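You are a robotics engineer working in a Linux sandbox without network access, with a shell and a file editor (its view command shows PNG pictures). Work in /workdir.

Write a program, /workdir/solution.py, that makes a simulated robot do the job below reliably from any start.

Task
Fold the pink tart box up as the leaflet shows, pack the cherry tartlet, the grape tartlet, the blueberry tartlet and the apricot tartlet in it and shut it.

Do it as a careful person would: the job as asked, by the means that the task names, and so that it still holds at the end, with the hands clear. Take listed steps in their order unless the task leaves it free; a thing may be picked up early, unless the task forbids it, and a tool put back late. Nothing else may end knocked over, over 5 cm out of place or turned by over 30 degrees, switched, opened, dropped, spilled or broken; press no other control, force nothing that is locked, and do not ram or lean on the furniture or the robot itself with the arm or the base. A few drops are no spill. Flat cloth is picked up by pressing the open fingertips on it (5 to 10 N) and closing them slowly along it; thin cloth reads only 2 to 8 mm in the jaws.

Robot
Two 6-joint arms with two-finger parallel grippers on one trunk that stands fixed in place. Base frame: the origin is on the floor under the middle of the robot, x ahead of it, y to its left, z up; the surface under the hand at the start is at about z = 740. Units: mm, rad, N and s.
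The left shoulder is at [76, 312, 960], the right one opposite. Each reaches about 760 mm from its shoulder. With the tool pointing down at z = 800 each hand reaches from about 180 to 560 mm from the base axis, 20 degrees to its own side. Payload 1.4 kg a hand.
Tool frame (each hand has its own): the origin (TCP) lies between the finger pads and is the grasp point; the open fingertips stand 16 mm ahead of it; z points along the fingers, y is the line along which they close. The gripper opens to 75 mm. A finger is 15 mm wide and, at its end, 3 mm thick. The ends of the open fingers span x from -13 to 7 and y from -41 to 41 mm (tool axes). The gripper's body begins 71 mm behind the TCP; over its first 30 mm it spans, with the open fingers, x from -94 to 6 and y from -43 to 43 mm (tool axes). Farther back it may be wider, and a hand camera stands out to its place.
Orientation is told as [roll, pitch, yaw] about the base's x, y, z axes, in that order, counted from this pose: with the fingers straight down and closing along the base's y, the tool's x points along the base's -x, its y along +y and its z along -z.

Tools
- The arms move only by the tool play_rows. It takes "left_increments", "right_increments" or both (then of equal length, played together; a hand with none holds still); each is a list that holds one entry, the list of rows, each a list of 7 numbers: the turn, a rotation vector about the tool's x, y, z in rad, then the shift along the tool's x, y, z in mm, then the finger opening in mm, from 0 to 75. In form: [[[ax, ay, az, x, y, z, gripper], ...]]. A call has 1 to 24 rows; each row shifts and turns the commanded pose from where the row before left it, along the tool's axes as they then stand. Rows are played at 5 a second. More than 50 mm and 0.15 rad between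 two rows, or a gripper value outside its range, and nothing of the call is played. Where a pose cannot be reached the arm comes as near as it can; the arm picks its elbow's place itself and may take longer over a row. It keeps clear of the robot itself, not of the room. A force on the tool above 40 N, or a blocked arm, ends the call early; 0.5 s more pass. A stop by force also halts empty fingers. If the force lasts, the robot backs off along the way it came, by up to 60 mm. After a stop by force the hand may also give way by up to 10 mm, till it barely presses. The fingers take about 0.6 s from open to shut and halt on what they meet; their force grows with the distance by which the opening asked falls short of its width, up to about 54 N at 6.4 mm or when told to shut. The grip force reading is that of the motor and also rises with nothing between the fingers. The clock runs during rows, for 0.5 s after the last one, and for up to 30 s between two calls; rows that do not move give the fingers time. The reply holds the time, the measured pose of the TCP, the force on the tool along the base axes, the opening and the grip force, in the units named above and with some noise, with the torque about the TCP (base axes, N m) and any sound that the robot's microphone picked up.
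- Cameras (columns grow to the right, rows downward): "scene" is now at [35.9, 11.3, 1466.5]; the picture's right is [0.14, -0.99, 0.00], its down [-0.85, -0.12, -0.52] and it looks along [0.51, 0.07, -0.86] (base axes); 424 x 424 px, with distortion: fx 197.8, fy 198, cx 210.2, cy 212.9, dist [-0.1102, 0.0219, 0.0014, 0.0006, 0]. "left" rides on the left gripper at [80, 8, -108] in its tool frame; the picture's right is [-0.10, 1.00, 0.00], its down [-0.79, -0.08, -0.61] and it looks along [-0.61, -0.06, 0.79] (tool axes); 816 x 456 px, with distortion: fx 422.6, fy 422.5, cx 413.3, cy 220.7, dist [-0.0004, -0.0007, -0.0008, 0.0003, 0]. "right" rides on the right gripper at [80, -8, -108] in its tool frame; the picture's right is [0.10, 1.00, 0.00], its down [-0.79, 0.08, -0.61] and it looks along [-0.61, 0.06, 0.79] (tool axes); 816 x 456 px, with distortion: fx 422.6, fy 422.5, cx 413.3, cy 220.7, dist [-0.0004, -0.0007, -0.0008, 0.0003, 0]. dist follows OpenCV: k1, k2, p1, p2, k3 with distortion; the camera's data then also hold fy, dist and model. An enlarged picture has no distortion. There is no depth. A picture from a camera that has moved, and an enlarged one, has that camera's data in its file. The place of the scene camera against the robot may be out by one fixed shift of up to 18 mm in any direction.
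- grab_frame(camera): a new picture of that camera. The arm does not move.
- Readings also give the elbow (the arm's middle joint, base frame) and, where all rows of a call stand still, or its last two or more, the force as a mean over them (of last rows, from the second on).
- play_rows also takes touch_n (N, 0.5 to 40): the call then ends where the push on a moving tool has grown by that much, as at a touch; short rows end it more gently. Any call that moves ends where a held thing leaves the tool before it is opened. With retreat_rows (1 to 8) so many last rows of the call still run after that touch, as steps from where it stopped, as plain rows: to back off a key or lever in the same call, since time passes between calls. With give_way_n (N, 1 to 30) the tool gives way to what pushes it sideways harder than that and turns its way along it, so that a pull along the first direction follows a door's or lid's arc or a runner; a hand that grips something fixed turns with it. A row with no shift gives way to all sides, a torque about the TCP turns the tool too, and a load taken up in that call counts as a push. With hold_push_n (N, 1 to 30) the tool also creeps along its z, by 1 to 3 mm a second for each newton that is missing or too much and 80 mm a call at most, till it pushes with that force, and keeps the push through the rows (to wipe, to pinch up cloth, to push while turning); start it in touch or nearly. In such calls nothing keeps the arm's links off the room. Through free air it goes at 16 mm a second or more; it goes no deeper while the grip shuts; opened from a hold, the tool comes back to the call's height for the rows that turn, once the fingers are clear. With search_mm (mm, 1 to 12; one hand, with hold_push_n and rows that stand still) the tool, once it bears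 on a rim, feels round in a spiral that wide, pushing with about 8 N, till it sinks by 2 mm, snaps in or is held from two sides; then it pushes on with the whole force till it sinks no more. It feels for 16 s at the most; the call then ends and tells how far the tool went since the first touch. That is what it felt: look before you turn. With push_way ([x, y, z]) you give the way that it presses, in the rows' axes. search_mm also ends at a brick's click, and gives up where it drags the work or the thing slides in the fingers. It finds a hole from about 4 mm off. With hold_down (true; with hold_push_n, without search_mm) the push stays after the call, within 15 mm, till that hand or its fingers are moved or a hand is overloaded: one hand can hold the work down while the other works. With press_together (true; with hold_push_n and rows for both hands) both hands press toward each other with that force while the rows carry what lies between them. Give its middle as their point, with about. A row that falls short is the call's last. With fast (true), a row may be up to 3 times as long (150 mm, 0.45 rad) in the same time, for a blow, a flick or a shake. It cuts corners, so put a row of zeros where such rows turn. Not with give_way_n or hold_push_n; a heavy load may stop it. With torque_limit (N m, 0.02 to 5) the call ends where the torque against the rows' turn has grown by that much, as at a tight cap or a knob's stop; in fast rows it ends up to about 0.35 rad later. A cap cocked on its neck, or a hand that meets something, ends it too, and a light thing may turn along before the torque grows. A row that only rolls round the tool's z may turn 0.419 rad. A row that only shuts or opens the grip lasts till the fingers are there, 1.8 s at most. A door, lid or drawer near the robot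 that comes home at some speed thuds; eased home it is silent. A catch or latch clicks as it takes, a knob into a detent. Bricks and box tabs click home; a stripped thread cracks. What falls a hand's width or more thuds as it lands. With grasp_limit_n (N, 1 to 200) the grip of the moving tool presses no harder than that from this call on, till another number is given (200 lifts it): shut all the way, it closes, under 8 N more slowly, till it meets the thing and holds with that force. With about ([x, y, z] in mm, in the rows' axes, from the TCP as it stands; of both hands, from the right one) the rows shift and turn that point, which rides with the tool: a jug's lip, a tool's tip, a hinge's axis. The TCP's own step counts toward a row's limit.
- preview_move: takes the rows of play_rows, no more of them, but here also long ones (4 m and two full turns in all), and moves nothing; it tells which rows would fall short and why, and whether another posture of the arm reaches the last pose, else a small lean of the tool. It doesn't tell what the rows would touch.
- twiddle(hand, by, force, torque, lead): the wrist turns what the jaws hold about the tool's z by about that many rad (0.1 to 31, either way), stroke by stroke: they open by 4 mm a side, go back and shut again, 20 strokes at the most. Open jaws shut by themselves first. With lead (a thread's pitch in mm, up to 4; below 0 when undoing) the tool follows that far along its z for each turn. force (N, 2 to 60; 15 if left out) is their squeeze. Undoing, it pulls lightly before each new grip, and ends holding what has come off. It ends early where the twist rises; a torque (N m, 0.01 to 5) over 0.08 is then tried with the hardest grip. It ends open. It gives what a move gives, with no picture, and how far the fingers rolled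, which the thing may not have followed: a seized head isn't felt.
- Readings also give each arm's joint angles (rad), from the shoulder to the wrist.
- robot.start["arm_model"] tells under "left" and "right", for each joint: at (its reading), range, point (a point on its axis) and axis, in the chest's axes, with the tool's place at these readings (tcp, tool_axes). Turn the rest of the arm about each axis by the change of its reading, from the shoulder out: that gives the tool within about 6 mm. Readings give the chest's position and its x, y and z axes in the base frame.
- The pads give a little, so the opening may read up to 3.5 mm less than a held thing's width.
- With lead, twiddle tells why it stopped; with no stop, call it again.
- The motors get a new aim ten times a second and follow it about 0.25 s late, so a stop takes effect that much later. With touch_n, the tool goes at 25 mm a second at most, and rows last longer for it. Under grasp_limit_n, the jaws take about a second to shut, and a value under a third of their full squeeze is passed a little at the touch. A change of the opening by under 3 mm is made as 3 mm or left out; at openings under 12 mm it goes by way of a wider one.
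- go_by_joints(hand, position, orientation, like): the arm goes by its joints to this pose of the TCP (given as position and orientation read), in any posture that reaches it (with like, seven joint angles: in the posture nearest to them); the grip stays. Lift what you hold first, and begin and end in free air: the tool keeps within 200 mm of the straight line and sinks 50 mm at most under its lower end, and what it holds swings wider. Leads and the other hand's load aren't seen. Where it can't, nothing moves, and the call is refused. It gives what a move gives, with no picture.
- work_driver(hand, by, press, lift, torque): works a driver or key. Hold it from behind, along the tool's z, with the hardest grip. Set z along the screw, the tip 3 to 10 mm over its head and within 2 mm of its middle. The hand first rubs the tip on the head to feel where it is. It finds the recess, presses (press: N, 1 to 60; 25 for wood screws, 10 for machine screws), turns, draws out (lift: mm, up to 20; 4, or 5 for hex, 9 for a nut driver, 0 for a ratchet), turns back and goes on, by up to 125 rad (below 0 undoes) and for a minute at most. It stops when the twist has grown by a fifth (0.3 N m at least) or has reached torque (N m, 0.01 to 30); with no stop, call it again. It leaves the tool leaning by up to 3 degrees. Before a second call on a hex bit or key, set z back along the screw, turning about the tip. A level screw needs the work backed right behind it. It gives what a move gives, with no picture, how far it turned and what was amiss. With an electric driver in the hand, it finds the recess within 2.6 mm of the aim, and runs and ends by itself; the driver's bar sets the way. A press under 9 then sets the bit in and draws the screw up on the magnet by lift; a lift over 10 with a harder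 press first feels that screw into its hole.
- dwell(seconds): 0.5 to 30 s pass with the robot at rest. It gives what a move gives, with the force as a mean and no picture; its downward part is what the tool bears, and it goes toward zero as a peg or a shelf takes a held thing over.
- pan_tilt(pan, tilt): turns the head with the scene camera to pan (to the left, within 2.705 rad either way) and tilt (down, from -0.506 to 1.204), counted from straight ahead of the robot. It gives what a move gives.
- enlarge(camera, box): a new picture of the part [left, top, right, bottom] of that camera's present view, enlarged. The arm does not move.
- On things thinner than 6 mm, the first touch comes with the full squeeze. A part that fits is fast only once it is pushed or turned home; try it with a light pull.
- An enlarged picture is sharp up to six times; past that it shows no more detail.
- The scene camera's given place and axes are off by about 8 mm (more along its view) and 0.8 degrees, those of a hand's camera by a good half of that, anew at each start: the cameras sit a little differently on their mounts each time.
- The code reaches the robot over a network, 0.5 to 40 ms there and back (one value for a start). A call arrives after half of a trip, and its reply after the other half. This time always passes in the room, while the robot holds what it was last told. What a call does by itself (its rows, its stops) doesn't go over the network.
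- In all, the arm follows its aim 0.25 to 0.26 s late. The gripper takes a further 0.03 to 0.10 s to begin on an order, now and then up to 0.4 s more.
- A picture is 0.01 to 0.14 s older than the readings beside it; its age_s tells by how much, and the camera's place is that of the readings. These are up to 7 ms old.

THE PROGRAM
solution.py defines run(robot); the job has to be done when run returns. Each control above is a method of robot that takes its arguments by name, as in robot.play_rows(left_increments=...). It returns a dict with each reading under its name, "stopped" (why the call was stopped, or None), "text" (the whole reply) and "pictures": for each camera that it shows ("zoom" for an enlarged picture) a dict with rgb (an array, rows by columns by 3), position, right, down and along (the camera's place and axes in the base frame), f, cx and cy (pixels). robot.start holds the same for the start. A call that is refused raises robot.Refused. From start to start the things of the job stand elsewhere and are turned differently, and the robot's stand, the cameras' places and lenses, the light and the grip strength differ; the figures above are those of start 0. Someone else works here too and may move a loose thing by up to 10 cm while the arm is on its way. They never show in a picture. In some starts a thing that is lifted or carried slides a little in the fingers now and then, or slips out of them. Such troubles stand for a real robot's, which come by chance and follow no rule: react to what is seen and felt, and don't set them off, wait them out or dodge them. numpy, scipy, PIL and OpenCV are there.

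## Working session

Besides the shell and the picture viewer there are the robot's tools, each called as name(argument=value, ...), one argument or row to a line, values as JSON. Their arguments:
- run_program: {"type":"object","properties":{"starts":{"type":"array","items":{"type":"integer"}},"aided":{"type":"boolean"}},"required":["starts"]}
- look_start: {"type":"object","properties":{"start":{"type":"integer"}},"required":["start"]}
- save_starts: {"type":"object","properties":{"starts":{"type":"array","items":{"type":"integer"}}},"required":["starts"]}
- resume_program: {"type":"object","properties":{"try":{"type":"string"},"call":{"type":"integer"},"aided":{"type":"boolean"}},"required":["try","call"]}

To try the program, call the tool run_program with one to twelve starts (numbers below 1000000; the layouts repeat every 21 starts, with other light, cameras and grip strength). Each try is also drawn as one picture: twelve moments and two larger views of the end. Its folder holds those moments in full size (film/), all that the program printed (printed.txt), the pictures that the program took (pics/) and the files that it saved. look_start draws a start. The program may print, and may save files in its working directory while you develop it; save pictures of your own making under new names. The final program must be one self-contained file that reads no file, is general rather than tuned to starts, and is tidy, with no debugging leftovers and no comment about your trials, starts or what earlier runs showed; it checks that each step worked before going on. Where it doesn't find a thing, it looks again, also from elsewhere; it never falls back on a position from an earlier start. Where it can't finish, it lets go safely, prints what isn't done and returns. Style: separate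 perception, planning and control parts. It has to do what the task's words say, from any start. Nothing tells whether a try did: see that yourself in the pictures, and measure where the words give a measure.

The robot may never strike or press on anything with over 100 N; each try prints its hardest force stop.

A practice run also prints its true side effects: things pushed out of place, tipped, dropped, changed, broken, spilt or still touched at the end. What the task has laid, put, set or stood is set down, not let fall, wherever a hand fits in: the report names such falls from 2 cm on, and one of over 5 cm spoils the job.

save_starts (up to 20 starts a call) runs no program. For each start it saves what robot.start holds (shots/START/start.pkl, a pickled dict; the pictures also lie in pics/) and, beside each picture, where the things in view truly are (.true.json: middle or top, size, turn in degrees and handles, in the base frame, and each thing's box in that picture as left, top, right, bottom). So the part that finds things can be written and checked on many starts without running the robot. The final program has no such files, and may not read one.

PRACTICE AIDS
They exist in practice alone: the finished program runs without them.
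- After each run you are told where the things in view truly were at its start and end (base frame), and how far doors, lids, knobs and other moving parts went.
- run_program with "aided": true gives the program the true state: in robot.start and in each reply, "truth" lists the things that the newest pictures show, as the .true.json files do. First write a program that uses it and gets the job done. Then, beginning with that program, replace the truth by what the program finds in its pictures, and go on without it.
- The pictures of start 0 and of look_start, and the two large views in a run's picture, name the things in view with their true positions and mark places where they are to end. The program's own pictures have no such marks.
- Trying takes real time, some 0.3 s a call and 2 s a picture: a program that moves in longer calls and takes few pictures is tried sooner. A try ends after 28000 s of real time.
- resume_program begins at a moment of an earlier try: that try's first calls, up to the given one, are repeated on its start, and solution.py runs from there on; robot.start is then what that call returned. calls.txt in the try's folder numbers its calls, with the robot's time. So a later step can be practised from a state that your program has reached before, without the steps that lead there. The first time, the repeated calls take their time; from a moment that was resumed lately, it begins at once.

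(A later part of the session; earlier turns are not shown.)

```bash
cd /workdir; awk '/== CP 685/,/END/' runs/066_start19/out.txt | cut -c1-170
```

```text
== CP 685 t=1017 lower | (384,-116,1)y-2 NS=90 FS=90 front=89 rim=90 inner=89 back=90 lid=68 flap=92 NW=94 FW=90 
#686 tuck_flap r[1 5 93] e[1 2 -1] F[-5 -1 1] g0/45 | lid=66 
#687 tuck_flap r[1 3 94] e[1 -1 -0] F[-0 1 -3] g0/44 | lid=65 
#688 tuck_flap l[-30 125 61][31 125 61] e[1 -0 -4] F[3 -1 -2] g60/0 | 
  look#689 l 0.67 76 err(4,-4,0) 
#690 follow_both l[-28 91 65][32 91 65] e[2 -3 1] F[-4 3 1] g60/0 r[1 2 94] e[1 -2 -0] F[5 1 -0] g0/45 | 
#691 follow_both l[30 94 62][-31 95 62] e[-0 -0 -2] F[4 -2 -1] g60/0 r[2 2 95] e[2 -1 0] F[2 0 2] g0/45 | 
#692 follow_both l[-30 94 62][30 94 62] e[-0 3 -0] F[4 -2 -2] g60/0 r[-0 3 95] e[-0 -1 1] F[-2 -1 1] g0/44 | 
#693 follow_both l[-30 86 65][30 86 66] e[-0 -2 6] F[-5 4 2] g60/0 r[-1 3 95] e[-1 -0 0] F[-4 -2 1] g0/45 | flap=95 
#694 follow_both l[-29 86 62][31 86 63] e[1 -2 3] F[-5 2 0] g60/0 r[-2 4 93] e[-2 1 -1] F[-4 -2 2] g0/44 | lid=66 
#695 follow_both l[-30 87 57][31 87 57] e[1 2 -1] F[-5 4 1] g60/0 r[-2 5 93] e[-2 1 -2] F[5 0 0] g0/44 | 
#696 follow_both l[-29 80 57][31 80 58] e[1 -1 1] F[-4 5 1] g60/0 r[1 4 96] e[1 0 1] F[2 2 -2] g0/44 | flap=104 
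#697 follow_both l[-29 75 57][31 75 57] e[1 -2 1] F[0 2 3] g60/0 r[2 3 96] e[2 0 1] F[-4 -0 2] g0/44 | back=90 flap=109 
#698 tuck_flap l[28 78 52][-32 79 52] e[-2 1 -4] F[-4 4 -1] g60/0 r[0 4 83] e[0 -2 -4] F[0 -3 8] g0/45 | lid=74 flap=107 
#699 tuck_flap l[28 78 52][-32 78 52] e[-2 -1 -4] F[1 -0 -2] g60/0 r[0 3 78] e[0 -6 -3] F[-1 -5 13] g0/45 | lid=79 
#700 tuck_flap l[29 79 52][-31 79 52] e[-1 -2 -4] F[2 -3 -4] g60/0 r[-0 3 77] e[-0 -8 3] F[-4 -7 19] g0/45 | 
#701 tuck_flap l[29 79 52][-32 80 53] e[-1 -3 -3] F[5 -2 -5] g60/0 r[0 3 76] e[0 -9 6] F[-3 -7 23] g0/45 | (384,-115,1)y-2 
slope 0.21799063500286148
#702 tuck_flap r[1 4 78] e[1 -7 3] F[-1 -0 3] g0/45 | 
#703 tuck_flap l[-29 145 65][32 145 65] e[2 2 -1] F[3 -2 -1] g60/0 | flap=92 
== CP 703 t=1034 tuck | (384,-115,1)y-2 NS=90 NFE=90 FFE=90 front=89 rim=90 inner=89 lid=80 flap=92 NW=94 FW=90 
#704 press_lid r[-7 9 56] e[-7 -3 -10] F[2 -0 2] g0/44 | (382,-115,1)y-2 lid=89 
#705 press_lid r[-0 11 64] e[-0 -1 -2] F[-1 1 -2] g0/44 | (383,-115,1)y-2 lid=86 
#706 press_lid r[-0 13 59] e[-0 -0 1] F[1 -1 2] g0/44 | lid=88 
#707 press_lid r[-0 13 51] e[-0 -0 -2] F[1 -0 3] g0/44 | lid=92 
#709 press_lid r[5 -76 166] e[5 1 3] F[-0 -0 -2] g0/45 | (382,-115,1)y-2 lid=57 
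  look#711 l 0.60 66 err(7,-4,0) 
== CP 711 t=1051 press | (382,-115,1)y-2 NFE=90 FFE=90 front=89 rim=90 inner=89 lid=57 flap=92 NW=94 FW=90 
END 711 1050.7 (382,-115,1)y-2 NFE=90 FFE=90 front=89 rim=90 inner=89 lid=57 flap=92 NW=94 FW=90 
```

```bash
cd /workdir && ls && wc -l src/* dev/* && cat mk.sh && cat src/a_geometry.py src/d_control.py
```

```text
bak
dev
mk.sh
pics
runs
shots
solution.py
src
start0
tmp
   226 src/a_geometry.py
   542 src/b_perception.py
   310 src/c_planning.py
   292 src/d_control.py
   534 src/e_job.py
    26 dev/an1.py
    39 dev/an2.py
    38 dev/blk.py
    14 dev/brief.py
    16 dev/coll.py
   122 dev/dbg.py
    50 dev/dry.py
    54 dev/e.py
    60 dev/fing.py
    68 dev/flat.py
    44 dev/kin.py
    75 dev/lib0.py
    61 dev/marg.py
    22 dev/mont.py
    23 dev/pin.py
    14 dev/reach.py
     9 dev/tarts.py
    25 dev/util.py
  2664 total
#!/bin/bash
cd /workdir; cat src/[a-z]_*.py dev/dbg.py dev/e.py > solution.py; python3 solution.py; date
"""Fold the pink tart box, pack the four tartlets in it and shut it.

Units are mm, rad, N and s.  Box axes: x across the box (away from the robot), y towards its
front wall, z up from the table.  Panels are described as they lie in the flat blank.
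"""
import contextlib
import re

import cv2
import numpy as np
from scipy.ndimage import map_coordinates
from scipy.spatial.transform import Rotation

# ======================================================================================
# Geometry
# ======================================================================================

TABLE = 740.0
EX, EY, EZ = np.eye(3)
HANDS = ("left", "right")
POINTING_DOWN = np.diag([-1.0, 1.0, -1.0])


class Failed(Exception):
    """A step could not be done."""


def vec(*values):
    return np.array(values, float)


def unit(v):
    v = np.asarray(v, float)
    return v / np.maximum(np.linalg.norm(v, axis=-1, keepdims=True), 1e-12)


def cross(a, b):
    return a[..., [1, 2, 0]] * b[..., [2, 0, 1]] - a[..., [2, 0, 1]] * b[..., [1, 2, 0]]


def turn(v):
    """Rotation matrix of a rotation vector."""
    return cv2.Rodrigues(np.asarray(v, float))[0]


def turn_of(matrix):
    """Rotation vector of a rotation matrix."""
    return Rotation.from_matrix(matrix).as_rotvec()


def pose(rotation=np.eye(3), position=(0, 0, 0)):
    matrix = np.eye(4)
    matrix[:3, :3], matrix[:3, 3] = rotation, position
    return matrix


def turn_about(point, v):
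    rotation = turn(v)
    return pose(rotation, point - rotation @ point)


def apply(matrix, points):
    return np.asarray(points, float) @ matrix[:3, :3].T + matrix[:3, 3]


def axes(z, x):
    """Rotation with the given z axis and its x axis as near to x as can be."""
    z = unit(z)
    x = unit(np.asarray(x, float) - z * np.dot(x, z))
    return np.stack([x, cross(z, x), z], 1)


def blend(a, b, share):
    """The pose that lies that share of the way from a to b."""
    rotation = a[:3, :3] @ turn(share * turn_of(a[:3, :3].T @ b[:3, :3]))
    return pose(rotation, a[:3, 3] + share * (b[:3, 3] - a[:3, 3]))


def hinge_twist(point, axis):
    """Motion (shift of the origin, turn) made by a unit turn about an axis through a point."""
    return np.concatenate([cross(point, axis), axis], -1)


def rigid_twists(point, frame=np.eye(3)):
    """Six twists: shifts along the frame's axes, then turns about them through the point."""
    return np.vstack([np.hstack([frame.T, np.zeros((3, 3))]), hinge_twist(point[None], frame.T)])


# ======================================================================================
# The box
# ======================================================================================

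CARD = 3.0
HALF_WIDTH, HALF_LENGTH, HEIGHT = 81.5, 86.5, 49.0


class Panel:
    """One stiff piece of the blank.  Its outline starts and ends on the crease it hangs from."""

    def __init__(self, name, parent, pivot, axis, outline, creases=()):
        self.name, self.parent = name, parent
        self.pivot, self.axis = vec(*pivot, CARD / 2), vec(*axis, 0)
        self.outline = np.array(outline, float)
        self.cuts = [(a, b) for i, (a, b) in enumerate(zip(self.outline, self.outline[1:])) if i not in creases]
        hull = cv2.convexHull(self.outline.astype(np.float32))[:, 0].astype(float)
        self.middle = hull.mean(0)
        normals = unit(np.roll(hull, -1, 0) - hull)[:, ::-1] * [1, -1]
        self.normals = normals * np.sign(((hull - self.middle) * normals).sum(1))[:, None]
        self.limits = (hull * self.normals).sum(1)

    def outside(self, points):
        """How far points of the blank's plane lie outside the panel (below 0 within it)."""
        return (points[..., :2] @ self.normals.T - self.limits).max(-1)


def make_panels():
    def mirrored(half):
        return half + [(-x, y) for x, y in half[::-1]]

    panels = [
        Panel("base", None, (0, 0), (0, 0), mirrored([(81.5, -86.5), (81.5, 86.5)]), range(3)),
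        Panel("front", "base", (0, 86.5), (1, 0), mirrored([(81.5, 86.5), (82.9, 92), (82.9, 136.8)]), [0, 2, 4]),
        Panel("rim", "front", (0, 135.5), (1, 0), mirrored([(78.3, 135.5), (78.3, 142.5)]), range(3)),
        Panel("inner", "rim", (0, 142.5), (1, 0),
              mirrored([(78.3, 142.5), (75.8, 189.8), (62, 189.8), (60.5, 192.7), (29, 192.7), (27.5, 189.8)])),
        Panel("back", "base", (0, -86.5), (-1, 0), mirrored([(81.7, -86.5), (81.7, -135.5)]), [1]),
        Panel("lid", "back", (0, -135.5), (-1, 0), mirrored([(77.7, -135.5), (77.7, -298.5)]), range(3)),
        Panel("flap", "lid", (0, -298.5), (-1, 0), mirrored([(72, -298.5), (61, -340)]))]
    for side, s in (("far", 1), ("near", -1)):
        def placed(points):
            return [(s * x, y) for x, y in points]

        panels += [
            Panel(f"{side} side", "base", (s * 81.5, 0), (0, -s),
                  placed([(81.5, 84), (130.3, 84), (130.3, -84), (81.5, -84)]), [0, 2]),
            Panel(f"{side} front ear", f"{side} side", (0, 83.5), (1, 0),
                  placed([(84.6, 83.5), (84.6, 143.6), (118, 143.6), (128.4, 123.6), (128.4, 83.5)])),
            Panel(f"{side} back ear", f"{side} side", (0, -83.5), (-1, 0),
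                  placed([(85, -83.5), (85, -139.4), (119, -139.4), (128.7, -119.5), (128.7, -83.5)])),
            Panel(f"{side} wing", "lid", (s * 77, 0), (0, -s),
                  placed([(77.7, -142), (85, -144), (93, -150.5), (101, -159), (109, -171), (118.3, -186.5),
                          (118.3, -276.3), (77.7, -291.5)]))]
    return {panel.name: panel for panel in panels}


PANELS = make_panels()
HINGES = [name for name in PANELS if name != "base"]
SLOTS = [np.array([(s * 26.3, 78), (s * 63.2, 78), (s * 63.2, 82.7), (s * 26.3, 82.7), (s * 26.3, 78)]) for s in (1, -1)]


TARTLETS = ("cherry", "grape", "blueberry", "apricot")
TART_RADIUS, TART_HEIGHT, TART_TAPER, BOARD = 26.3, 19.0, 0.35, 12.0


def lineage(name):
    """The hinges that move a panel."""
    return [] if name == "base" else lineage(PANELS[name].parent) + [name]


def fold(base, angles):
    """For each panel the pose that takes it from the flat blank to where it is."""
    poses = {"base": base}
    for name in HINGES:
        panel = PANELS[name]
        poses[name] = poses[panel.parent] @ turn_about(panel.pivot, panel.axis * angles.get(name, 0.0))
    return poses


# ======================================================================================
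# The arms
# ======================================================================================

TIP = vec(3, 0, 15)


class Chain:
    """Kinematics of one arm.  Poses are those of the TCP."""

    USED = [0, 1, 3, 4, 5, 6]

    def __init__(self, start, hand):
        model = start["arm_model"][hand]
        chest = vec(*start["chest position"])
        self.zero = vec(*model["at"])[self.USED]
        self.low, self.high = np.array(model["range"])[self.USED].T
        self.points = np.array(model["point"])[self.USED] + chest
        self.axes = unit(np.array(model["axis"])[self.USED])
        self.tool = pose(axes(model["tool_axes"][2], model["tool_axes"][0]), model["tcp"] + chest)

    def links(self, q):
        """The tool's pose, and a point and the direction of each joint's axis."""
        moved, points, directions = np.eye(4), np.empty((6, 3)), np.empty((6, 3))
        for j in range(6):
            points[j], directions[j] = apply(moved, self.points[j]), moved[:3, :3] @ self.axes[j]
            moved = moved @ turn_about(self.points[j], self.axes[j] * (q[j] - self.zero[j]))
        return moved @ self.tool, points, directions

    def forward(self, q):
        return self.links(q)[0]

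    def solve(self, goal, q):
        """Joint angles near q for a pose, and what is left of the miss (about mm)."""
        q = np.array(q, float)
        for _ in range(40):
            tool, points, directions = self.links(q)
            miss = np.r_[(goal[:3, 3] - tool[:3, 3]) / 200, turn_of(goal[:3, :3] @ tool[:3, :3].T)]
            if np.abs(miss).max() < 5e-5:
                break
            jacobian = np.vstack([cross(directions, tool[:3, 3] - points).T / 200, directions.T])
            step = np.linalg.solve(jacobian.T @ jacobian + 1e-4 * np.eye(6), jacobian.T @ miss)
            q = q + step * min(1.0, 0.4 / np.abs(step).max())
        return q, 200 * np.linalg.norm(miss)

    def guess(self, goal):
        """A posture from which solve finds the usual, elbow-up solution."""
        dx, dy = goal[:2, 3] - self.points[0, :2]
        return vec(np.arctan2(dy, dx) * self.axes[0, 2], 0.8, 1.3, 0.6, 1.57, 0.0)

    def margin(self, q):
        """How far the nearest joint is from its end."""
        return min((q - self.low).min(), (self.high - q).min())

    def torques(self, q, force, point=TIP, moment=(0, 0, 0)):
        """Joint torques (N m) that make a point of the tool push with a force, and twist with a moment."""
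        tool, points, directions = self.links(q)
        return cross(directions, apply(tool, point) - points) @ force / 1000 + directions @ moment


# ======================================================================================
# Control
# ======================================================================================

STIFFNESS = vec(80, 80, 80, 10, 10, 10)
BACKLASH = vec(0.0033, 0.0012, 0.0005, 0.0015, 0.0024, 0.0022)
SLUGGISH = vec(0, 0, 0, 0.5, 0.5, 0.5)
MOST_LAG, MOST_LAG_TURN = 88.0, 0.28
ROW_TIME = 0.2


class Arm:
    """What is known of one arm: its readings, its commanded posture and its joints' friction."""

    def __init__(self, start, hand):
        self.hand, self.chain = hand, Chain(start, hand)
        self.ahead = vec(0.005, 0.019, 0.008, 0.012, 0.0145, 0.012)
        self.astern = -vec(0.005, 0.025, 0.018, 0.014, 0.0145, 0.012)
        self.command = self.chain.zero.copy()
        self.lead, self.push, self.trim = np.zeros((3, 6))
        self.read(start)
        self.goal, self.grip = self.q.copy(), min(75.0, self.opening)

    def read(self, reply):
        rotation = Rotation.from_euler("xyz", reply[f"{self.hand}_orientation"]).as_matrix() @ POINTING_DOWN
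        rough = vec(*reply[f"{self.hand}_joint angles"])[Chain.USED]
        self.motors = self.chain.solve(pose(rotation, reply[f"{self.hand}_position"]), rough)[0]
        self.strain = self.command - self.motors
        self.q = self.motors - BACKLASH * self.leaning(self.strain)
        self.opening = reply[f"{self.hand}_opening"]
        self.force = vec(*reply[f"{self.hand}_contact_force"])

    def leaning(self, strain):
        return np.clip((2 * strain - self.ahead - self.astern) / (0.7 * (self.ahead - self.astern)), -1, 1)

    def strain_for(self, q, push, trim=0.0):
        """By how much the joints must be strained to push, kept below what the robot takes for a blocked arm."""
        strain = self.chain.torques(q, push[:3], TIP, push[3:]) / STIFFNESS + trim
        lag = np.linalg.inv(self.chain.forward(q)) @ self.chain.forward(q + strain)
        return strain / max(np.linalg.norm(lag[:3, 3]) / MOST_LAG, np.linalg.norm(turn_of(lag[:3, :3])) / MOST_LAG_TURN, 1)

    def command_for(self, goal, push, following):
        """The posture to command so that the arm, trailing by its friction, comes to the goal and pushes."""
        self.lead = np.clip(self.lead + 6 * (goal - self.goal), self.astern, self.ahead)
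        self.goal, self.push = goal, push
        goal = goal + SLUGGISH * (following - goal)
        return goal + self.lead + BACKLASH * self.leaning(self.lead) + self.strain_for(goal, push, self.trim)

    def halt(self, command):
        """Take note that a call was cut short at this commanded posture."""
        self.command, self.goal = command.copy(), self.q.copy()
        self.lead, self.push, self.trim = np.zeros((3, 6))

    def correct(self, before):
        """After a short move from a posture: take as load what the joints' strain has beyond friction and the push.

        Returns the force of that load.
        """
        spare = self.strain - self.strain_for(self.goal, self.push)
        moved = self.q - before
        lead = np.clip(spare - self.trim, self.astern, self.ahead)
        lead += 0.7 * (np.where(moved > 0, self.ahead, self.astern) - lead) * (np.abs(moved) > 0.002)
        self.trim = spare - lead
        self.lead, self.goal = np.clip(lead + 4 * (self.goal - self.q), self.astern, self.ahead), self.q.copy()
        levers = np.array([self.chain.torques(self.q, axis) for axis in np.eye(3)]).T
        return np.linalg.lstsq(levers / np.sqrt(STIFFNESS)[:, None], self.trim * np.sqrt(STIFFNESS), rcond=None)[0]

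    def learn_friction(self, moved):
        """After a move in free air, in which each joint last went by moved."""
        for bound, going in ((self.ahead, moved > 0.008), (self.astern, moved < -0.008)):
            going &= np.abs(self.strain - bound) < 0.015
            bound[going] += 0.2 * (self.strain - bound)[going]
        self.ahead, self.astern = np.maximum(self.ahead, 0.002), np.minimum(self.astern, -0.002)

    def rows_to(self, command, opening, pieces):
        """Rows for play_rows that take the commanded pose to that of the given posture."""
        before, after, rows = self.chain.forward(self.command), self.chain.forward(command), []
        rotation = turn_of(before[:3, :3].T @ after[:3, :3]) / pieces
        shift = (after[:3, 3] - before[:3, 3]) / pieces
        for k in range(pieces):
            rows.append([*rotation.tolist(), *(shift @ before[:3, :3] @ turn(k * rotation)).tolist(), float(np.clip(opening, 0, WIDEST))])
        self.command, self.grip = command, opening
        return rows

    def pieces_to(self, command):
        step = np.linalg.inv(self.chain.forward(self.command)) @ self.chain.forward(command)
        return int(max(np.linalg.norm(step[:3, 3]) / 48, np.linalg.norm(turn_of(step[:3, :3])) / 0.145)) + 1


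class Motion:
    """Moves both arms through true poses."""

    def __init__(self, robot):
        self.robot, self.clicks = robot, 0
        self.arms = {hand: Arm(robot.start, hand) for hand in HANDS}
        self.tracker = Tracker({hand: arm.chain for hand, arm in self.arms.items()})

    def call(self, control, **arguments):
        reply = getattr(self.robot, control)(**arguments)
        for arm in self.arms.values():
            arm.read(reply)
        self.clicks += str(reply.get("heard")).count("click")
        return reply

    def tool(self, hand):
        """Where the tool truly is."""
        return self.tracker.links(hand, self.arms[hand].q)[0]

    def aim(self, hand):
        """Where the tool was last sent."""
        return self.tracker.links(hand, self.arms[hand].goal)[0]

    def posture(self, hand, tool, near=None):
        """Joint angles for a true pose, or None where the arm cannot get there."""
        chain = self.arms[hand].chain
        q, miss = self.tracker.solve(hand, tool, chain.guess(tool) if near is None else near)
        if near is None:
            q, miss = self.tracker.solve(hand, tool, (q + np.pi) % (2 * np.pi) - np.pi)
        return q if miss < 1 and chain.margin(q) > 0.04 else None

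    def jump(self, hand, q):
        """Go to a posture by the robot's own planner, which also makes the commanded pose known."""
        arm = self.arms[hand]
        goal = arm.chain.forward(q)
        arm.command = q.copy()
        self.call("go_by_joints", hand=hand, position=goal[:3, 3].tolist(), like=np.insert(q, 2, 0).tolist(),
                  orientation=Rotation.from_matrix(goal[:3, :3] @ POINTING_DOWN).as_euler("xyz").tolist())
        arm.goal, arm.lead, arm.push, arm.trim = arm.q.copy(), arm.strain.copy(), np.zeros(6), np.zeros(6)

    def end_of(self, hand, track):
        arm = self.arms[hand]
        return track[-1] if track else (arm.goal, arm.push, arm.grip)

    def track_of(self, hand, steps, after=()):
        """Posture, push and opening for each row of straight moves through the steps."""
        track = list(after)
        q, push, opening = self.end_of(hand, track)
        tool = self.tracker.links(hand, q)[0]
        for step in steps:
            lead = pose(position=step.point)
            way = max(np.linalg.norm(apply(step.tool, step.point) - apply(tool, step.point)),
                      180 * np.linalg.norm(turn_of(tool[:3, :3].T @ step.tool[:3, :3])))
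            count = max(step.rows, int(np.ceil(way / (step.speed * ROW_TIME) - 0.2)))
            opening = opening if step.opening is None else step.opening
            for share in np.arange(1, count + 1) / count:
                q = self.posture(hand, blend(tool @ lead, step.tool @ lead, share) @ np.linalg.inv(lead), q)
                if q is None:
                    raise Failed(f"the {hand} arm cannot reach {np.round(step.tool[:3, 3])}")
                track.append((q, push + share * (step.push - push), opening))
            tool, push = step.tool, step.push
        return track

    def swing_of(self, hand, q, opening=None, after=()):
        """The track of a move by the joints, easing off at its end."""
        chain, (first, _, grip) = self.arms[hand].chain, self.end_of(hand, after)
        way = np.linalg.norm(chain.forward(q)[:3, 3] - chain.forward(first)[:3, 3])
        count = int(max(way / 32, np.abs(q - first).max() / 0.11)) + 2
        shares = 1 - (1 - np.arange(1, count + 1) / count) ** 1.3
        return [*after, *((first + share * (q - first), np.zeros(6), grip if opening is None else opening) for share in shares)]

    def rise_of(self, hand, q, heights):
        """Postures that have the fingertips that far above where they are at q; the hand turns where a joint runs out."""
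        chain, tool, postures = self.arms[hand].chain, self.tracker.links(hand, q)[0], []
        for tip in apply(tool, TIP) + np.outer(heights, EZ):
            for _ in range(6):
                q = np.clip(self.tracker.solve(hand, pose(tool[:3, :3], tip - tool[:3, :3] @ TIP), q)[0], chain.low + 0.08, chain.high - 0.08)
                tool = self.tracker.links(hand, q)[0]
            postures.append(q)
        return postures

    def get_clear(self, hand, opening):
        """From wherever a move has ended: ease off, open, and rise."""
        arm, heights = self.arms[hand], (2, 4, 6, 12, 25, 40, 60, 80)
        postures = self.rise_of(hand, arm.q, heights)
        with contextlib.suppress(Failed):
            self.play({hand: [(q, arm.push * max(0.0, 1 - height / 6), opening) for q, height in zip(postures, heights)]}, grasp_limit_n=200)
        self.jump(hand, postures[-1])

    def travel(self, hand, tool, opening=None, clear=75.0):
        """Go to a pose through free air, crossing with the fingertips at least that high over the table."""
        def rise(q):
            place = self.tracker.links(hand, q)[0]
            lacking = TABLE + clear - min(apply(place, TIP + s * EY * WIDEST / 2)[2] for s in (1, -1))
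            return self.rise_of(hand, q, np.linspace(0, lacking, int(lacking / 18) + 2)[1:]) if lacking > 4 else []

        arm, goal = self.arms[hand], self.posture(hand, tool)
        if goal is None:
            raise Failed(f"the {hand} arm cannot reach {np.round(tool[:3, 3])}")
        descent = [goal, *rise(goal)][::-1]
        track = self.swing_of(hand, descent[0], opening, [(q, np.zeros(6), arm.grip) for q in rise(arm.goal)])
        self.play({hand: track + [(q, *track[-1][1:]) for q in descent[1:]]}, free=True)

    def play(self, tracks, free=False, trimmed=(), **options):
        """Play the hands' tracks together.  free tells that they touch nothing; trimmed hands go on making up for their load."""
        length = max(len(track) for track in tracks.values())
        rows = {hand: [] for hand in tracks}
        moved = {hand: np.zeros(6) for hand in tracks}
        commands = []
        for k in range(length):
            due = {}
            for hand, track in tracks.items():
                arm = self.arms[hand]
                q, push, opening = track[min(k, len(track) - 1)]
                if k < len(track):
                    moved[hand] = q - arm.goal
                if hand not in trimmed:
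                    arm.trim = arm.trim * (1 - 1 / max(min(length, 3) - k, 1))
                due[hand] = np.clip(arm.command_for(q, push, track[min(k + 1, len(track) - 1)][0]), arm.chain.low + 0.02, arm.chain.high - 0.02), opening
            pieces = max(self.arms[hand].pieces_to(due[hand][0]) for hand in due)
            for hand in due:
                rows[hand] += self.arms[hand].rows_to(*due[hand], pieces)
            commands += [{hand: due[hand][0] for hand in due}] * pieces
        for first in range(0, len(commands), 24):
            reply = self.call("play_rows", **{f"{hand}_increments": [rows[hand][first:first + 24]] for hand in rows}, **options)
            short = [reply[key] for key in reply if "as far as the arm can" in key]
            if reply["stopped"] or short:
                for hand in rows:
                    row = first + int(re.search(r"\d+", short[0]).group()) - 1 if short else None
                    self.arms[hand].halt(self.arms[hand].motors if reply["stopped"] else commands[row][hand])
                for hand in set(HANDS) - set(rows) if reply["stopped"] else ():
                    self.press_again(hand)
                raise Failed(f"a move was cut short ({reply['stopped'] or short[0]})")
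        if free:
            for hand in tracks:
                self.arms[hand].learn_friction(moved[hand])

    def press_again(self, hand):
        """A stop takes the push from an idle arm too: give it back."""
        arm = self.arms[hand]
        track = [(arm.goal, share * arm.push, arm.grip) for share in (0.5, 1, 1)]
        arm.halt(arm.motors)
        if track[-1][1].any():
            self.play({hand: track})

    def move(self, hand, *steps, **options):
        self.play({hand: self.track_of(hand, steps)}, **options)

    def squeeze(self, hand, opening, force=200, rows=3):
        """Work the jaws alone."""
        self.arms[hand].grip = opening
        return self.call("play_rows", **{f"{hand}_increments": [[[0.0] * 6 + [opening]] * rows]}, grasp_limit_n=force)

    def follow(self, hand, steps, most, within=np.inf, **options):
        """Go through the steps one by one, making up after each for what resists.

        Returns the steps that were reached, to within that distance, with no more than that much extra force.
        """
        arm = self.arms[hand]
        for count, step in enumerate(steps):
            for _ in range(5):
                before = arm.q
                self.move(hand, step, trimmed=[hand], **options)
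                if np.linalg.norm(arm.correct(before)) > most:
                    return steps[:count]
                if np.linalg.norm(apply(self.tool(hand), step.point) - apply(step.tool, step.point)) < within:
                    break
        return steps

    def follow_both(self, pairs, most, within):
        """Like follow, through pairs of steps for the left and the right hand.  Returns whether all were reached."""
        for pair in pairs:
            for _ in range(4):
                before = {hand: self.arms[hand].q for hand in HANDS}
                self.play({hand: self.track_of(hand, [step]) for hand, step in zip(HANDS, pair)}, trimmed=HANDS)
                if max(np.linalg.norm(self.arms[hand].correct(before[hand])) for hand in HANDS) > most:
                    return False
                if all(np.linalg.norm(apply(self.tool(hand), TIP) - apply(step.tool, TIP)) < within for hand, step in zip(HANDS, pair)):
                    break
        return True

    def retrace(self, hand, steps, **options):
        """Go back through steps, pushing no more."""
        self.move(hand, *(Step(step.tool, step.opening, speed=120) for step in steps[::-1]), **options)

    def settle(self, hand, tool, within=1.2, tries=4):
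        """In free air: bring the fingertips to within that distance of where the pose has them."""
        arm = self.arms[hand]
        for attempt in range(tries + 1):
            miss = np.linalg.norm(apply(tool, TIP) - apply(self.tool(hand), TIP))
            goal = self.posture(hand, tool, arm.q)
            if miss < within or attempt == tries or goal is None:
                return miss
            error = goal - arm.q
            lever = np.abs(arm.chain.torques(arm.q, unit(apply(tool, TIP) - apply(self.tool(hand), TIP)))) * 1000
            going = np.abs(error) * np.maximum(lever, 100) > 0.4
            slack = np.where(error > 0, np.maximum(arm.ahead, arm.strain), np.minimum(arm.astern, arm.strain))
            arm.lead = np.where(going, slack, arm.strain)
            command = np.where(going, goal + slack + BACKLASH * np.sign(error), arm.command)
            arm.goal = goal
            self.call("play_rows", **{f"{hand}_increments": [arm.rows_to(command, arm.grip, arm.pieces_to(command))]})
```

```bash
cd /workdir && cat src/c_planning.py
```

```text
# ======================================================================================
# Planning
# ======================================================================================

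CREASE_STRENGTH = 1.2e-3
WIDEST = 75.0
LEVEL, SLIDING = -0.03, 0.92


class Step:
    """A waypoint: the tool's true pose, the opening, the force to push with, and the speed (mm/s) to get there."""

    def __init__(self, tool, opening=None, push=(0, 0, 0), speed=100.0, rows=1, point=TIP, twist=(0, 0, 0)):
        self.tool, self.opening, self.speed, self.rows, self.point = tool, opening, speed, rows, point
        self.push = np.r_[push, twist + cross(tool[:3, :3] @ (point - TIP), vec(*push)) / 1000]


def pointing(frame, place, z, x, point=TIP):
    """The pose that has a point of the tool at a place, with the tool's axes as given, all in a frame."""
    rotation = axes(z, x)
    return frame @ pose(rotation, np.asarray(place, float) - rotation @ point)


def rest_after(bend):
    """The angle to which a crease springs back from a bend."""
    return 0.6 * max(bend - 0.3, 0.0)


def bend_for(rest):
    return min(rest / 0.6 + 0.3, np.pi)


def crease_moment(crease, bend, rest):
    """N m that hold a crease at a bend."""
    length = np.linalg.norm(PANELS[crease].outline[0] - PANELS[crease].outline[-1])
    return CREASE_STRENGTH * length * np.clip((bend - rest) / (bend_for(rest) - rest), 0, 1)


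def in_steps(openings, first):
    """Openings changed only by steps that the gripper makes."""
    made = []
    for opening in openings:
        if abs(opening - first) > 1.5:
            first += np.sign(opening - first) * max(abs(opening - first), 3.1)
        first = float(np.clip(first, 0, WIDEST))
        made.append(first)
    return made


def widest_foot(width, rest):
    """How far inside a crease one fingertip can stand while the other clears the panel's edge."""
    return min(WIDEST - 4.5 - width * np.cos(rest) - CARD / 2 * np.sin(rest), width + 7)


def plan_tilt(width, rest, foot, steepest):
    """Rows of (tilt, opening) of a hand that lifts a low panel whose edge sticks to the pad."""
    tilts = np.linspace(LEVEL, min(steepest, 0.64), 5)[1:]
    slants = np.arcsin(np.minimum((width * np.sin(rest) + foot * np.sin(tilts) - 2 * tilts) / width, 1))
    return [(tilt, foot * np.cos(tilt) + width * np.cos(slant)) for tilt, slant in zip(tilts, slants) if slant < 1.15]


def plan_fold(width, rest, foot, bend, steepest):
    """Rows of (tilt, opening, angle of the panel, lever) that fold a raised panel towards the foot, up to a bend.

    At first the panel's edge sticks to the pad and the hand tilts with it.  Once it stands steeply enough to the pad,
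    it slides up it until the two lie flush; from there on the fingertip presses its face.
    """
    hinge, tilt, rows = vec(foot, -CARD / 2), LEVEL, []
    height, freed = width * np.sin(rest) - 0.5, None
    for angle in np.arange(rest, bend, 0.01):
        along, normal = vec(np.cos(angle), np.sin(angle)), vec(np.sin(angle), -np.cos(angle))
        edge = point = hinge + width * along + CARD / 2 * normal
        if freed is None and angle - tilt > (SLIDING + 0.1 if tilt < steepest else SLIDING):
            freed = angle, tilt
            peak = max(tilt, np.arcsin(min(0.6 * width / foot, 0.58)))
        if freed is None:
            if tilt >= steepest:
                break
            tilt, lever = np.arctan2(edge[1], edge[0]) - np.arcsin((height - 2 * (angle - rest)) / np.linalg.norm(edge)), width
        elif angle < np.pi / 2 + peak:
            tilt, lever = np.interp(angle, [freed[0], np.pi / 2 + peak], [freed[1], peak]), width
        else:
            lever = foot * np.sin(peak)
            point = hinge + lever * along + CARD / 2 * normal
            tilt = np.arctan2(point[1], point[0])
            if (edge - CARD * normal) @ unit(point) < 1:
                break
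        rows.append((tilt, point @ [np.cos(tilt), np.sin(tilt)], angle, lever))
    chosen = rows[:1]
    for row in rows:
        if chosen[-1][1] - row[1] > 3.1 and row[2] - chosen[-1][2] > 0.1 or row[2] - chosen[-1][2] > 0.3 or row is rows[-1]:
            chosen.append(row)
    return chosen


class Pinch:
    """Poses of a hand astride a crease: x runs outwards from the crease, z up from the table.

    The foot is the fingertip that stands inside the crease; a tilt raises the other one.
    """

    def __init__(self, poses, crease, along, side):
        panel = PANELS[crease]
        origin = panel.pivot * [1, 1, 0] + np.abs(panel.axis) * along
        self.frame, self.side = poses[panel.parent] @ pose(axes(EZ, cross(EZ, panel.axis)), origin), side

    def foot(self, opening):
        return TIP - self.side * EY * opening / 2

    def tool(self, tilt, opening, x, z):
        return pointing(self.frame, (x, 0, z), (np.sin(tilt), 0, -np.cos(tilt)), self.side * EY, self.foot(opening))

    def step(self, tilt, opening, x, z=3.5, press=0.0, moment=0.0, grip=None, speed=300.0, rows=1):
        """grip is the opening asked for, where that is not the one expected."""
        return Step(self.tool(tilt, opening, x, z), opening if grip is None else grip, -press * EZ, speed, rows,
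                    self.foot(opening), -moment * self.frame[:3, 1])


def leaning(forwards, sideways=0.0, roll=0.0):
    """The hand's turn in box axes when it leans towards the front wall and towards the robot."""
    return turn(-EX * forwards) @ turn(-EY * sideways) @ turn(EZ * roll) @ POINTING_DOWN


def finger_points(opening, sides=(1, -1)):
    """Points along the edges of the fingers."""
    z = np.arange(-62, 15.1, 1.0)
    back = np.interp(z, (-62, -35, 0, 12.3, 15), (-60, -42.2, -19.3, -8.7, -7))
    thick = np.interp(z, (-62, -10, 15), (27, 6.4, 2.2))
    return np.vstack([np.c_[x + 0 * z, side * (opening / 2 + y + 0 * z), z]
                      for side in sides for x in (6.5, back) for y in (0, thick)])


def hand_points():
    """Points along the edges of the shut fingers and of the gripper's body."""
    return np.vstack([finger_points(0), [(x, y, z) for x in (-94, 6) for y in (-43, 43) for z in range(-130, -70)]])


def touching(poses, name, spot, rotation, points, tip=TIP, gap=0.0):
    """The tool's pose with its tip over a spot of a panel's outer face, and the fingers that far from the face."""
    tool = pose(rotation, apply(poses[name], (*spot, 0)) - rotation @ tip)
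    local = apply(np.linalg.inv(poses[name]) @ tool, points)
    depth = local[PANELS[name].outside(local) < 0, 2].max()
    return pose(position=-poses[name][:3, 2] * (depth + gap)) @ tool


def astride(box, side, angle, along, height, lean, way):
    """The pose of a hand whose jaws stand either side of a side wall that is at an angle.

    The hand leans towards the front wall; way tells whether its camera is on that side (1) or not (-1).
    """
    outward = np.sign(PANELS[side].middle[0]) * EX
    return pointing(fold(box, {side: angle})[side], (HALF_WIDTH + height) * outward + (0, along, CARD / 2),
                    -np.cos(lean) * outward - np.sin(lean) * EY, way * EY)


def plan_ear(box, angles, ear, rotation, bend):
    """Steps that bring the shut fingers down outside an ear, that push it round, and that let it spring back.

    rotation gives the hand's turn in box axes for an angle of the ear.
    """
    panel, rest, radius = PANELS[ear], angles[ear], 42.0
    spot = np.sign(panel.middle) * (HALF_WIDTH + 24, 83.5 + radius)

    def step(angle, gap=0.0, pushing=False):
        poses = fold(box, {**angles, ear: angle})
        tool = touching(poses, ear, spot, box[:3, :3] @ rotation(angle), finger_points(0), gap=gap)
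        force = crease_moment(ear, angle, rest) * 1000 / radius if pushing else 0.0
        return Step(tool, 0, force * poses[ear][:3, 2], speed=70)

    first, back = step(rest, 9), max(rest, rest_after(bend))
    last = step(back, 5)
    return ([Step(pose(position=EZ * 50) @ first.tool, 0), first],
            [step(angle, pushing=True) for angle in np.linspace(rest, bend, 11)],
            [*(step(angle) for angle in np.linspace(bend, back, 5)[1:-1]), last, Step(pose(position=EZ * 50) @ last.tool)])


def plan_sweep(box, angles, creases, spot, rotation, bend, first=None):
    """Steps in which the shut fingers push a panel round its creases from its rest to a bend.

    rotation gives the hand's turn in box axes for each bend.
    """
    name, rest, steps = creases[-1], sum(angles[crease] for crease in creases), []
    lever = np.linalg.norm(cross(vec(*spot, CARD / 2) - PANELS[name].pivot, PANELS[name].axis))
    for angle in np.linspace(rest, bend, int(abs(bend - rest) * lever / 9) + 2):
        poses = fold(box, {**angles, **dict.fromkeys(creases, angle / len(creases))})
        tool = touching(poses, name, spot, box[:3, :3] @ rotation(angle), finger_points(0))
        tool[2, 3] += max(TABLE + 3.5 - apply(tool, TIP)[2], 0)
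        force = crease_moment(name, angle / len(creases), rest / len(creases)) * 1000 / (lever + 7 * (len(creases) - 1))
        steps.append(Step(tool, 0, force * poses[name][:3, 2], speed=70))
    return steps


def plan_raise(box, angles, bend):
    """Steps in which the shut fingers come in under the inner wall's end and lift the front wall by it; the card curls a little."""
    rest, steps = angles["front"], []
    for share in np.linspace(0, 1, 12):
        wall, curl = max(rest, 0.27) + share * (bend - max(rest, 0.27)), min(0.08 + 0.5 * share, 0.2)
        poses = fold(box, {"front": wall, "rim": angles["rim"] + curl, "inner": angles["inner"] + curl})
        tool = touching(poses, "inner", (-45, 175 + 4 * share), box[:3, :3] @ leaning(0.82), finger_points(0))
        steps.append(Step(tool, 0, crease_moment("front", wall, rest) * 1000 / 95 * poses["front"][:3, 2], 70))
    entry = pose(position=box[:3, 1] * 14) @ steps[0].tool
    return [Step(entry @ pose(position=-40 * EZ), 0, speed=60), Step(entry, 0, speed=50), *steps]


def plan_roll(box, angles):
    """Steps that push the front wall up and roll the inner wall over, with the other finger behind the front wall."""
    front, doubled = angles["front"], angles["rim"] + angles["inner"]

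    def step(wall, bend, tilt, lever):
        rim = min(max(0.55 * bend, bend - 0.5), 1.71)
        poses = fold(np.eye(4), {"front": wall, "rim": rim, "inner": bend - rim})
        rotation = leaning(tilt, 0.4 * np.clip(bend - 1.2, 0, 1))
        tip = apply(touching(poses, "inner", (0, 142.5 + lever), rotation, finger_points(0, [-1])), TIP)
        inward = crease_moment("inner", bend / 2, doubled / 2) * 1000 / (lever + 4) * poses["inner"][:3, 2]
        outside = (apply(poses["front"], np.linspace((0, HALF_LENGTH, 0), (0, 137, 0))) - tip) @ rotation
        opening = min(outside[outside[:, 2] < 0, 1].max(initial=30 * (wall < 1.5)) + np.interp(bend, (1.5, 2), (5, 2)), 60)
        lacking = crease_moment("front", wall, front) * 1000 - cross(tip - PANELS["front"].pivot, inward)[0]
        finger = TIP - EY * opening / 2
        return Step(box @ pose(rotation, tip - rotation @ finger), opening,
                    box[:3, :3] @ (inward + poses["front"][:3, 2] * max(lacking, 0) / 45), 70, 1, finger)

    stages = np.array([(0, 0, 62, 32), (66, 42, 62, 32), (80, 50, 58, 32), (88, 66, 47, 32), (89, 88, 31, 33),
                       (88, 110, 16, 36), (88, 130, 5, 40), (89, 154, 0, 41)], float)
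    stages[:, :3] = np.maximum(np.radians(stages[:, :3]), (front, doubled, 0))
    steps = [step(*stage) for stage in np.array([np.interp(np.arange(0, 7.1, 0.5), range(8), column) for column in stages.T]).T]
    for planned, opening in zip(steps, in_steps([planned.opening for planned in steps], steps[0].opening)):
        planned.opening = opening
    return [Step(steps[0].tool @ pose(position=-25 * EZ), steps[0].opening), *steps]


def plan_carry(box, angles, back, lid):
    """Steps of a hand that holds the far wing by its corner, which turns in the jaws, and swings the lid up."""
    steps = []
    for share in np.linspace(0, 1, 15):
        state = {**angles, "back": angles["back"] + share * (back - angles["back"]), "lid": angles["lid"] + share * (lid - angles["lid"])}
        wing = fold(box, state)["far wing"]
        lean = np.interp(state["back"] + state["lid"], (0.3, 1.6), (0, 0.45))
        rotation = box[:3, :3] @ leaning(lean, 0, np.pi / 2)
        steps.append(Step(pose(rotation, apply(wing, (77 + 28, -255, CARD / 2)) - rotation @ (TIP - 9 * EZ)), speed=70))
    return steps


def plan_lower(box, angles):
    """Steps in which the shut fingers push the lid near its end: first the back wall goes home, then the lid comes down.

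    They slide towards its crease all the while, so that their friction presses the box onto the table.
    """
    stages = np.array([(0, 0, 150, 0.6), (1.25, 0.1, 146, 0.7), (1.58, 0.3, 132, 0.7), (1.58, 0.75, 118, 0.6), (1.56, 1.2, 104, 0.5)])
    stages[:, :2] = np.maximum(stages[:, :2], (angles["back"], angles["lid"]))
    steps = []
    for back, lid, lever, lean in np.array([np.interp(np.arange(0, 4.1, 0.2), range(5), column) for column in stages.T]).T:
        poses = fold(box, {**angles, "back": back, "lid": lid})
        steps.append(Step(touching(poses, "lid", (0, -135.5 - lever), box[:3, :3] @ leaning(-lean, 0.3), hand_points()),
                          0, poses["lid"][:3, 2], 70))
    return steps


def on_lid(box, angles, rise, lever, force=1.5):
    """The step that has the right hand's shut fingers on the lid, which slopes up at an angle."""
    poses = fold(box, {**angles, "back": np.pi / 2, "lid": np.pi / 2 - rise})
    return Step(touching(poses, "lid", (0, -135.5 - lever), box[:3, :3] @ leaning(-0.45, 0.3), finger_points(0)),
                0, force * poses["lid"][:3, 2], 50)


def plan_tuck(box, angles, rise, lever, deeper):
    """Pairs of steps: first the backs of the left fingers bend the flap in, then they guide it while the right ones take the lid down."""
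    rotation, heel = box[:3, :3] @ leaning(0.72, 0, -np.pi / 2), vec(-19.3, 0, 0)

    def left(y, z, force):
        return Step(pose(rotation, apply(box, (0, y, z)) - rotation @ heel), 60, -force * box[:3, 1], 50, point=heel)

    bending = []
    for flap in np.linspace(min(angles["flap"], 1.5) - 0.15, np.pi / 2 + rise - 0.17 + deeper / 41, 6):
        edge = apply(fold(np.eye(4), {"back": np.pi / 2, "lid": np.pi / 2 - rise, "flap": flap})["flap"], (0, -340, 0))
        bending.append((left(edge[1], max(edge[2] + 4, 82), 4 * max(flap - angles["flap"], 0)), on_lid(box, angles, rise, lever, 2.5)))
    return bending, [(left(y - deeper, 82, 3), on_lid(box, angles, lower, lever, force))
                     for y, lower, force in ((71, 0.35, 6), (72.5, 0.28, 9), (74, 0.21, 10), (76, 0.16, 11))]


PLACES = ((29, 29), (-35, 28), (-30, -35), (35, -37))
PAD = vec(-3, 0, 2)
RELEASED, CARRIED, GENTLE = 58.0, 65.0, 3.5


def at_tartlet(rim, lean, heading, above=0.0):
    """The pose with a tartlet's rim between the pads, or that far above; the hand leans back from a heading."""
    rotation = turn(EZ * heading) @ turn(-EY * lean) @ POINTING_DOWN
    return pose(rotation, rim + EZ * above - rotation @ PAD)


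def viewing(rim, lean, heading):
    """The pose above a tartlet from which the hand's camera has it in full view."""
    return at_tartlet(rim - 60 * lean * turn(EZ * heading)[:, 0], lean, heading, 55)


def room_around(tool, opening, poses, rims):
    """How far the fingers and the hand's camera stay from the box's walls and from the tartlets."""
    camera = [(x, y, z) for x in (60, 102) for y in (-15, 8, 31) for z in (-95, -125)]
    points = apply(tool, np.vstack([finger_points(opening)[::2], camera]))

    def distance(a, b):
        return np.where((a > 0) & (b > 0), np.hypot(a, b), np.maximum(a, b)).min()

    walls = []
    for name in HINGES:
        local = apply(np.linalg.inv(poses[name]), points)
        walls.append(distance(PANELS[name].outside(local), np.abs(local[:, 2] - CARD / 2) - CARD / 2) + 2)
    return min(walls + [distance(np.linalg.norm(points[:, :2] - rim[:2], axis=1) - TART_RADIUS, points[:, 2] - rim[2]) for rim in rims])
```

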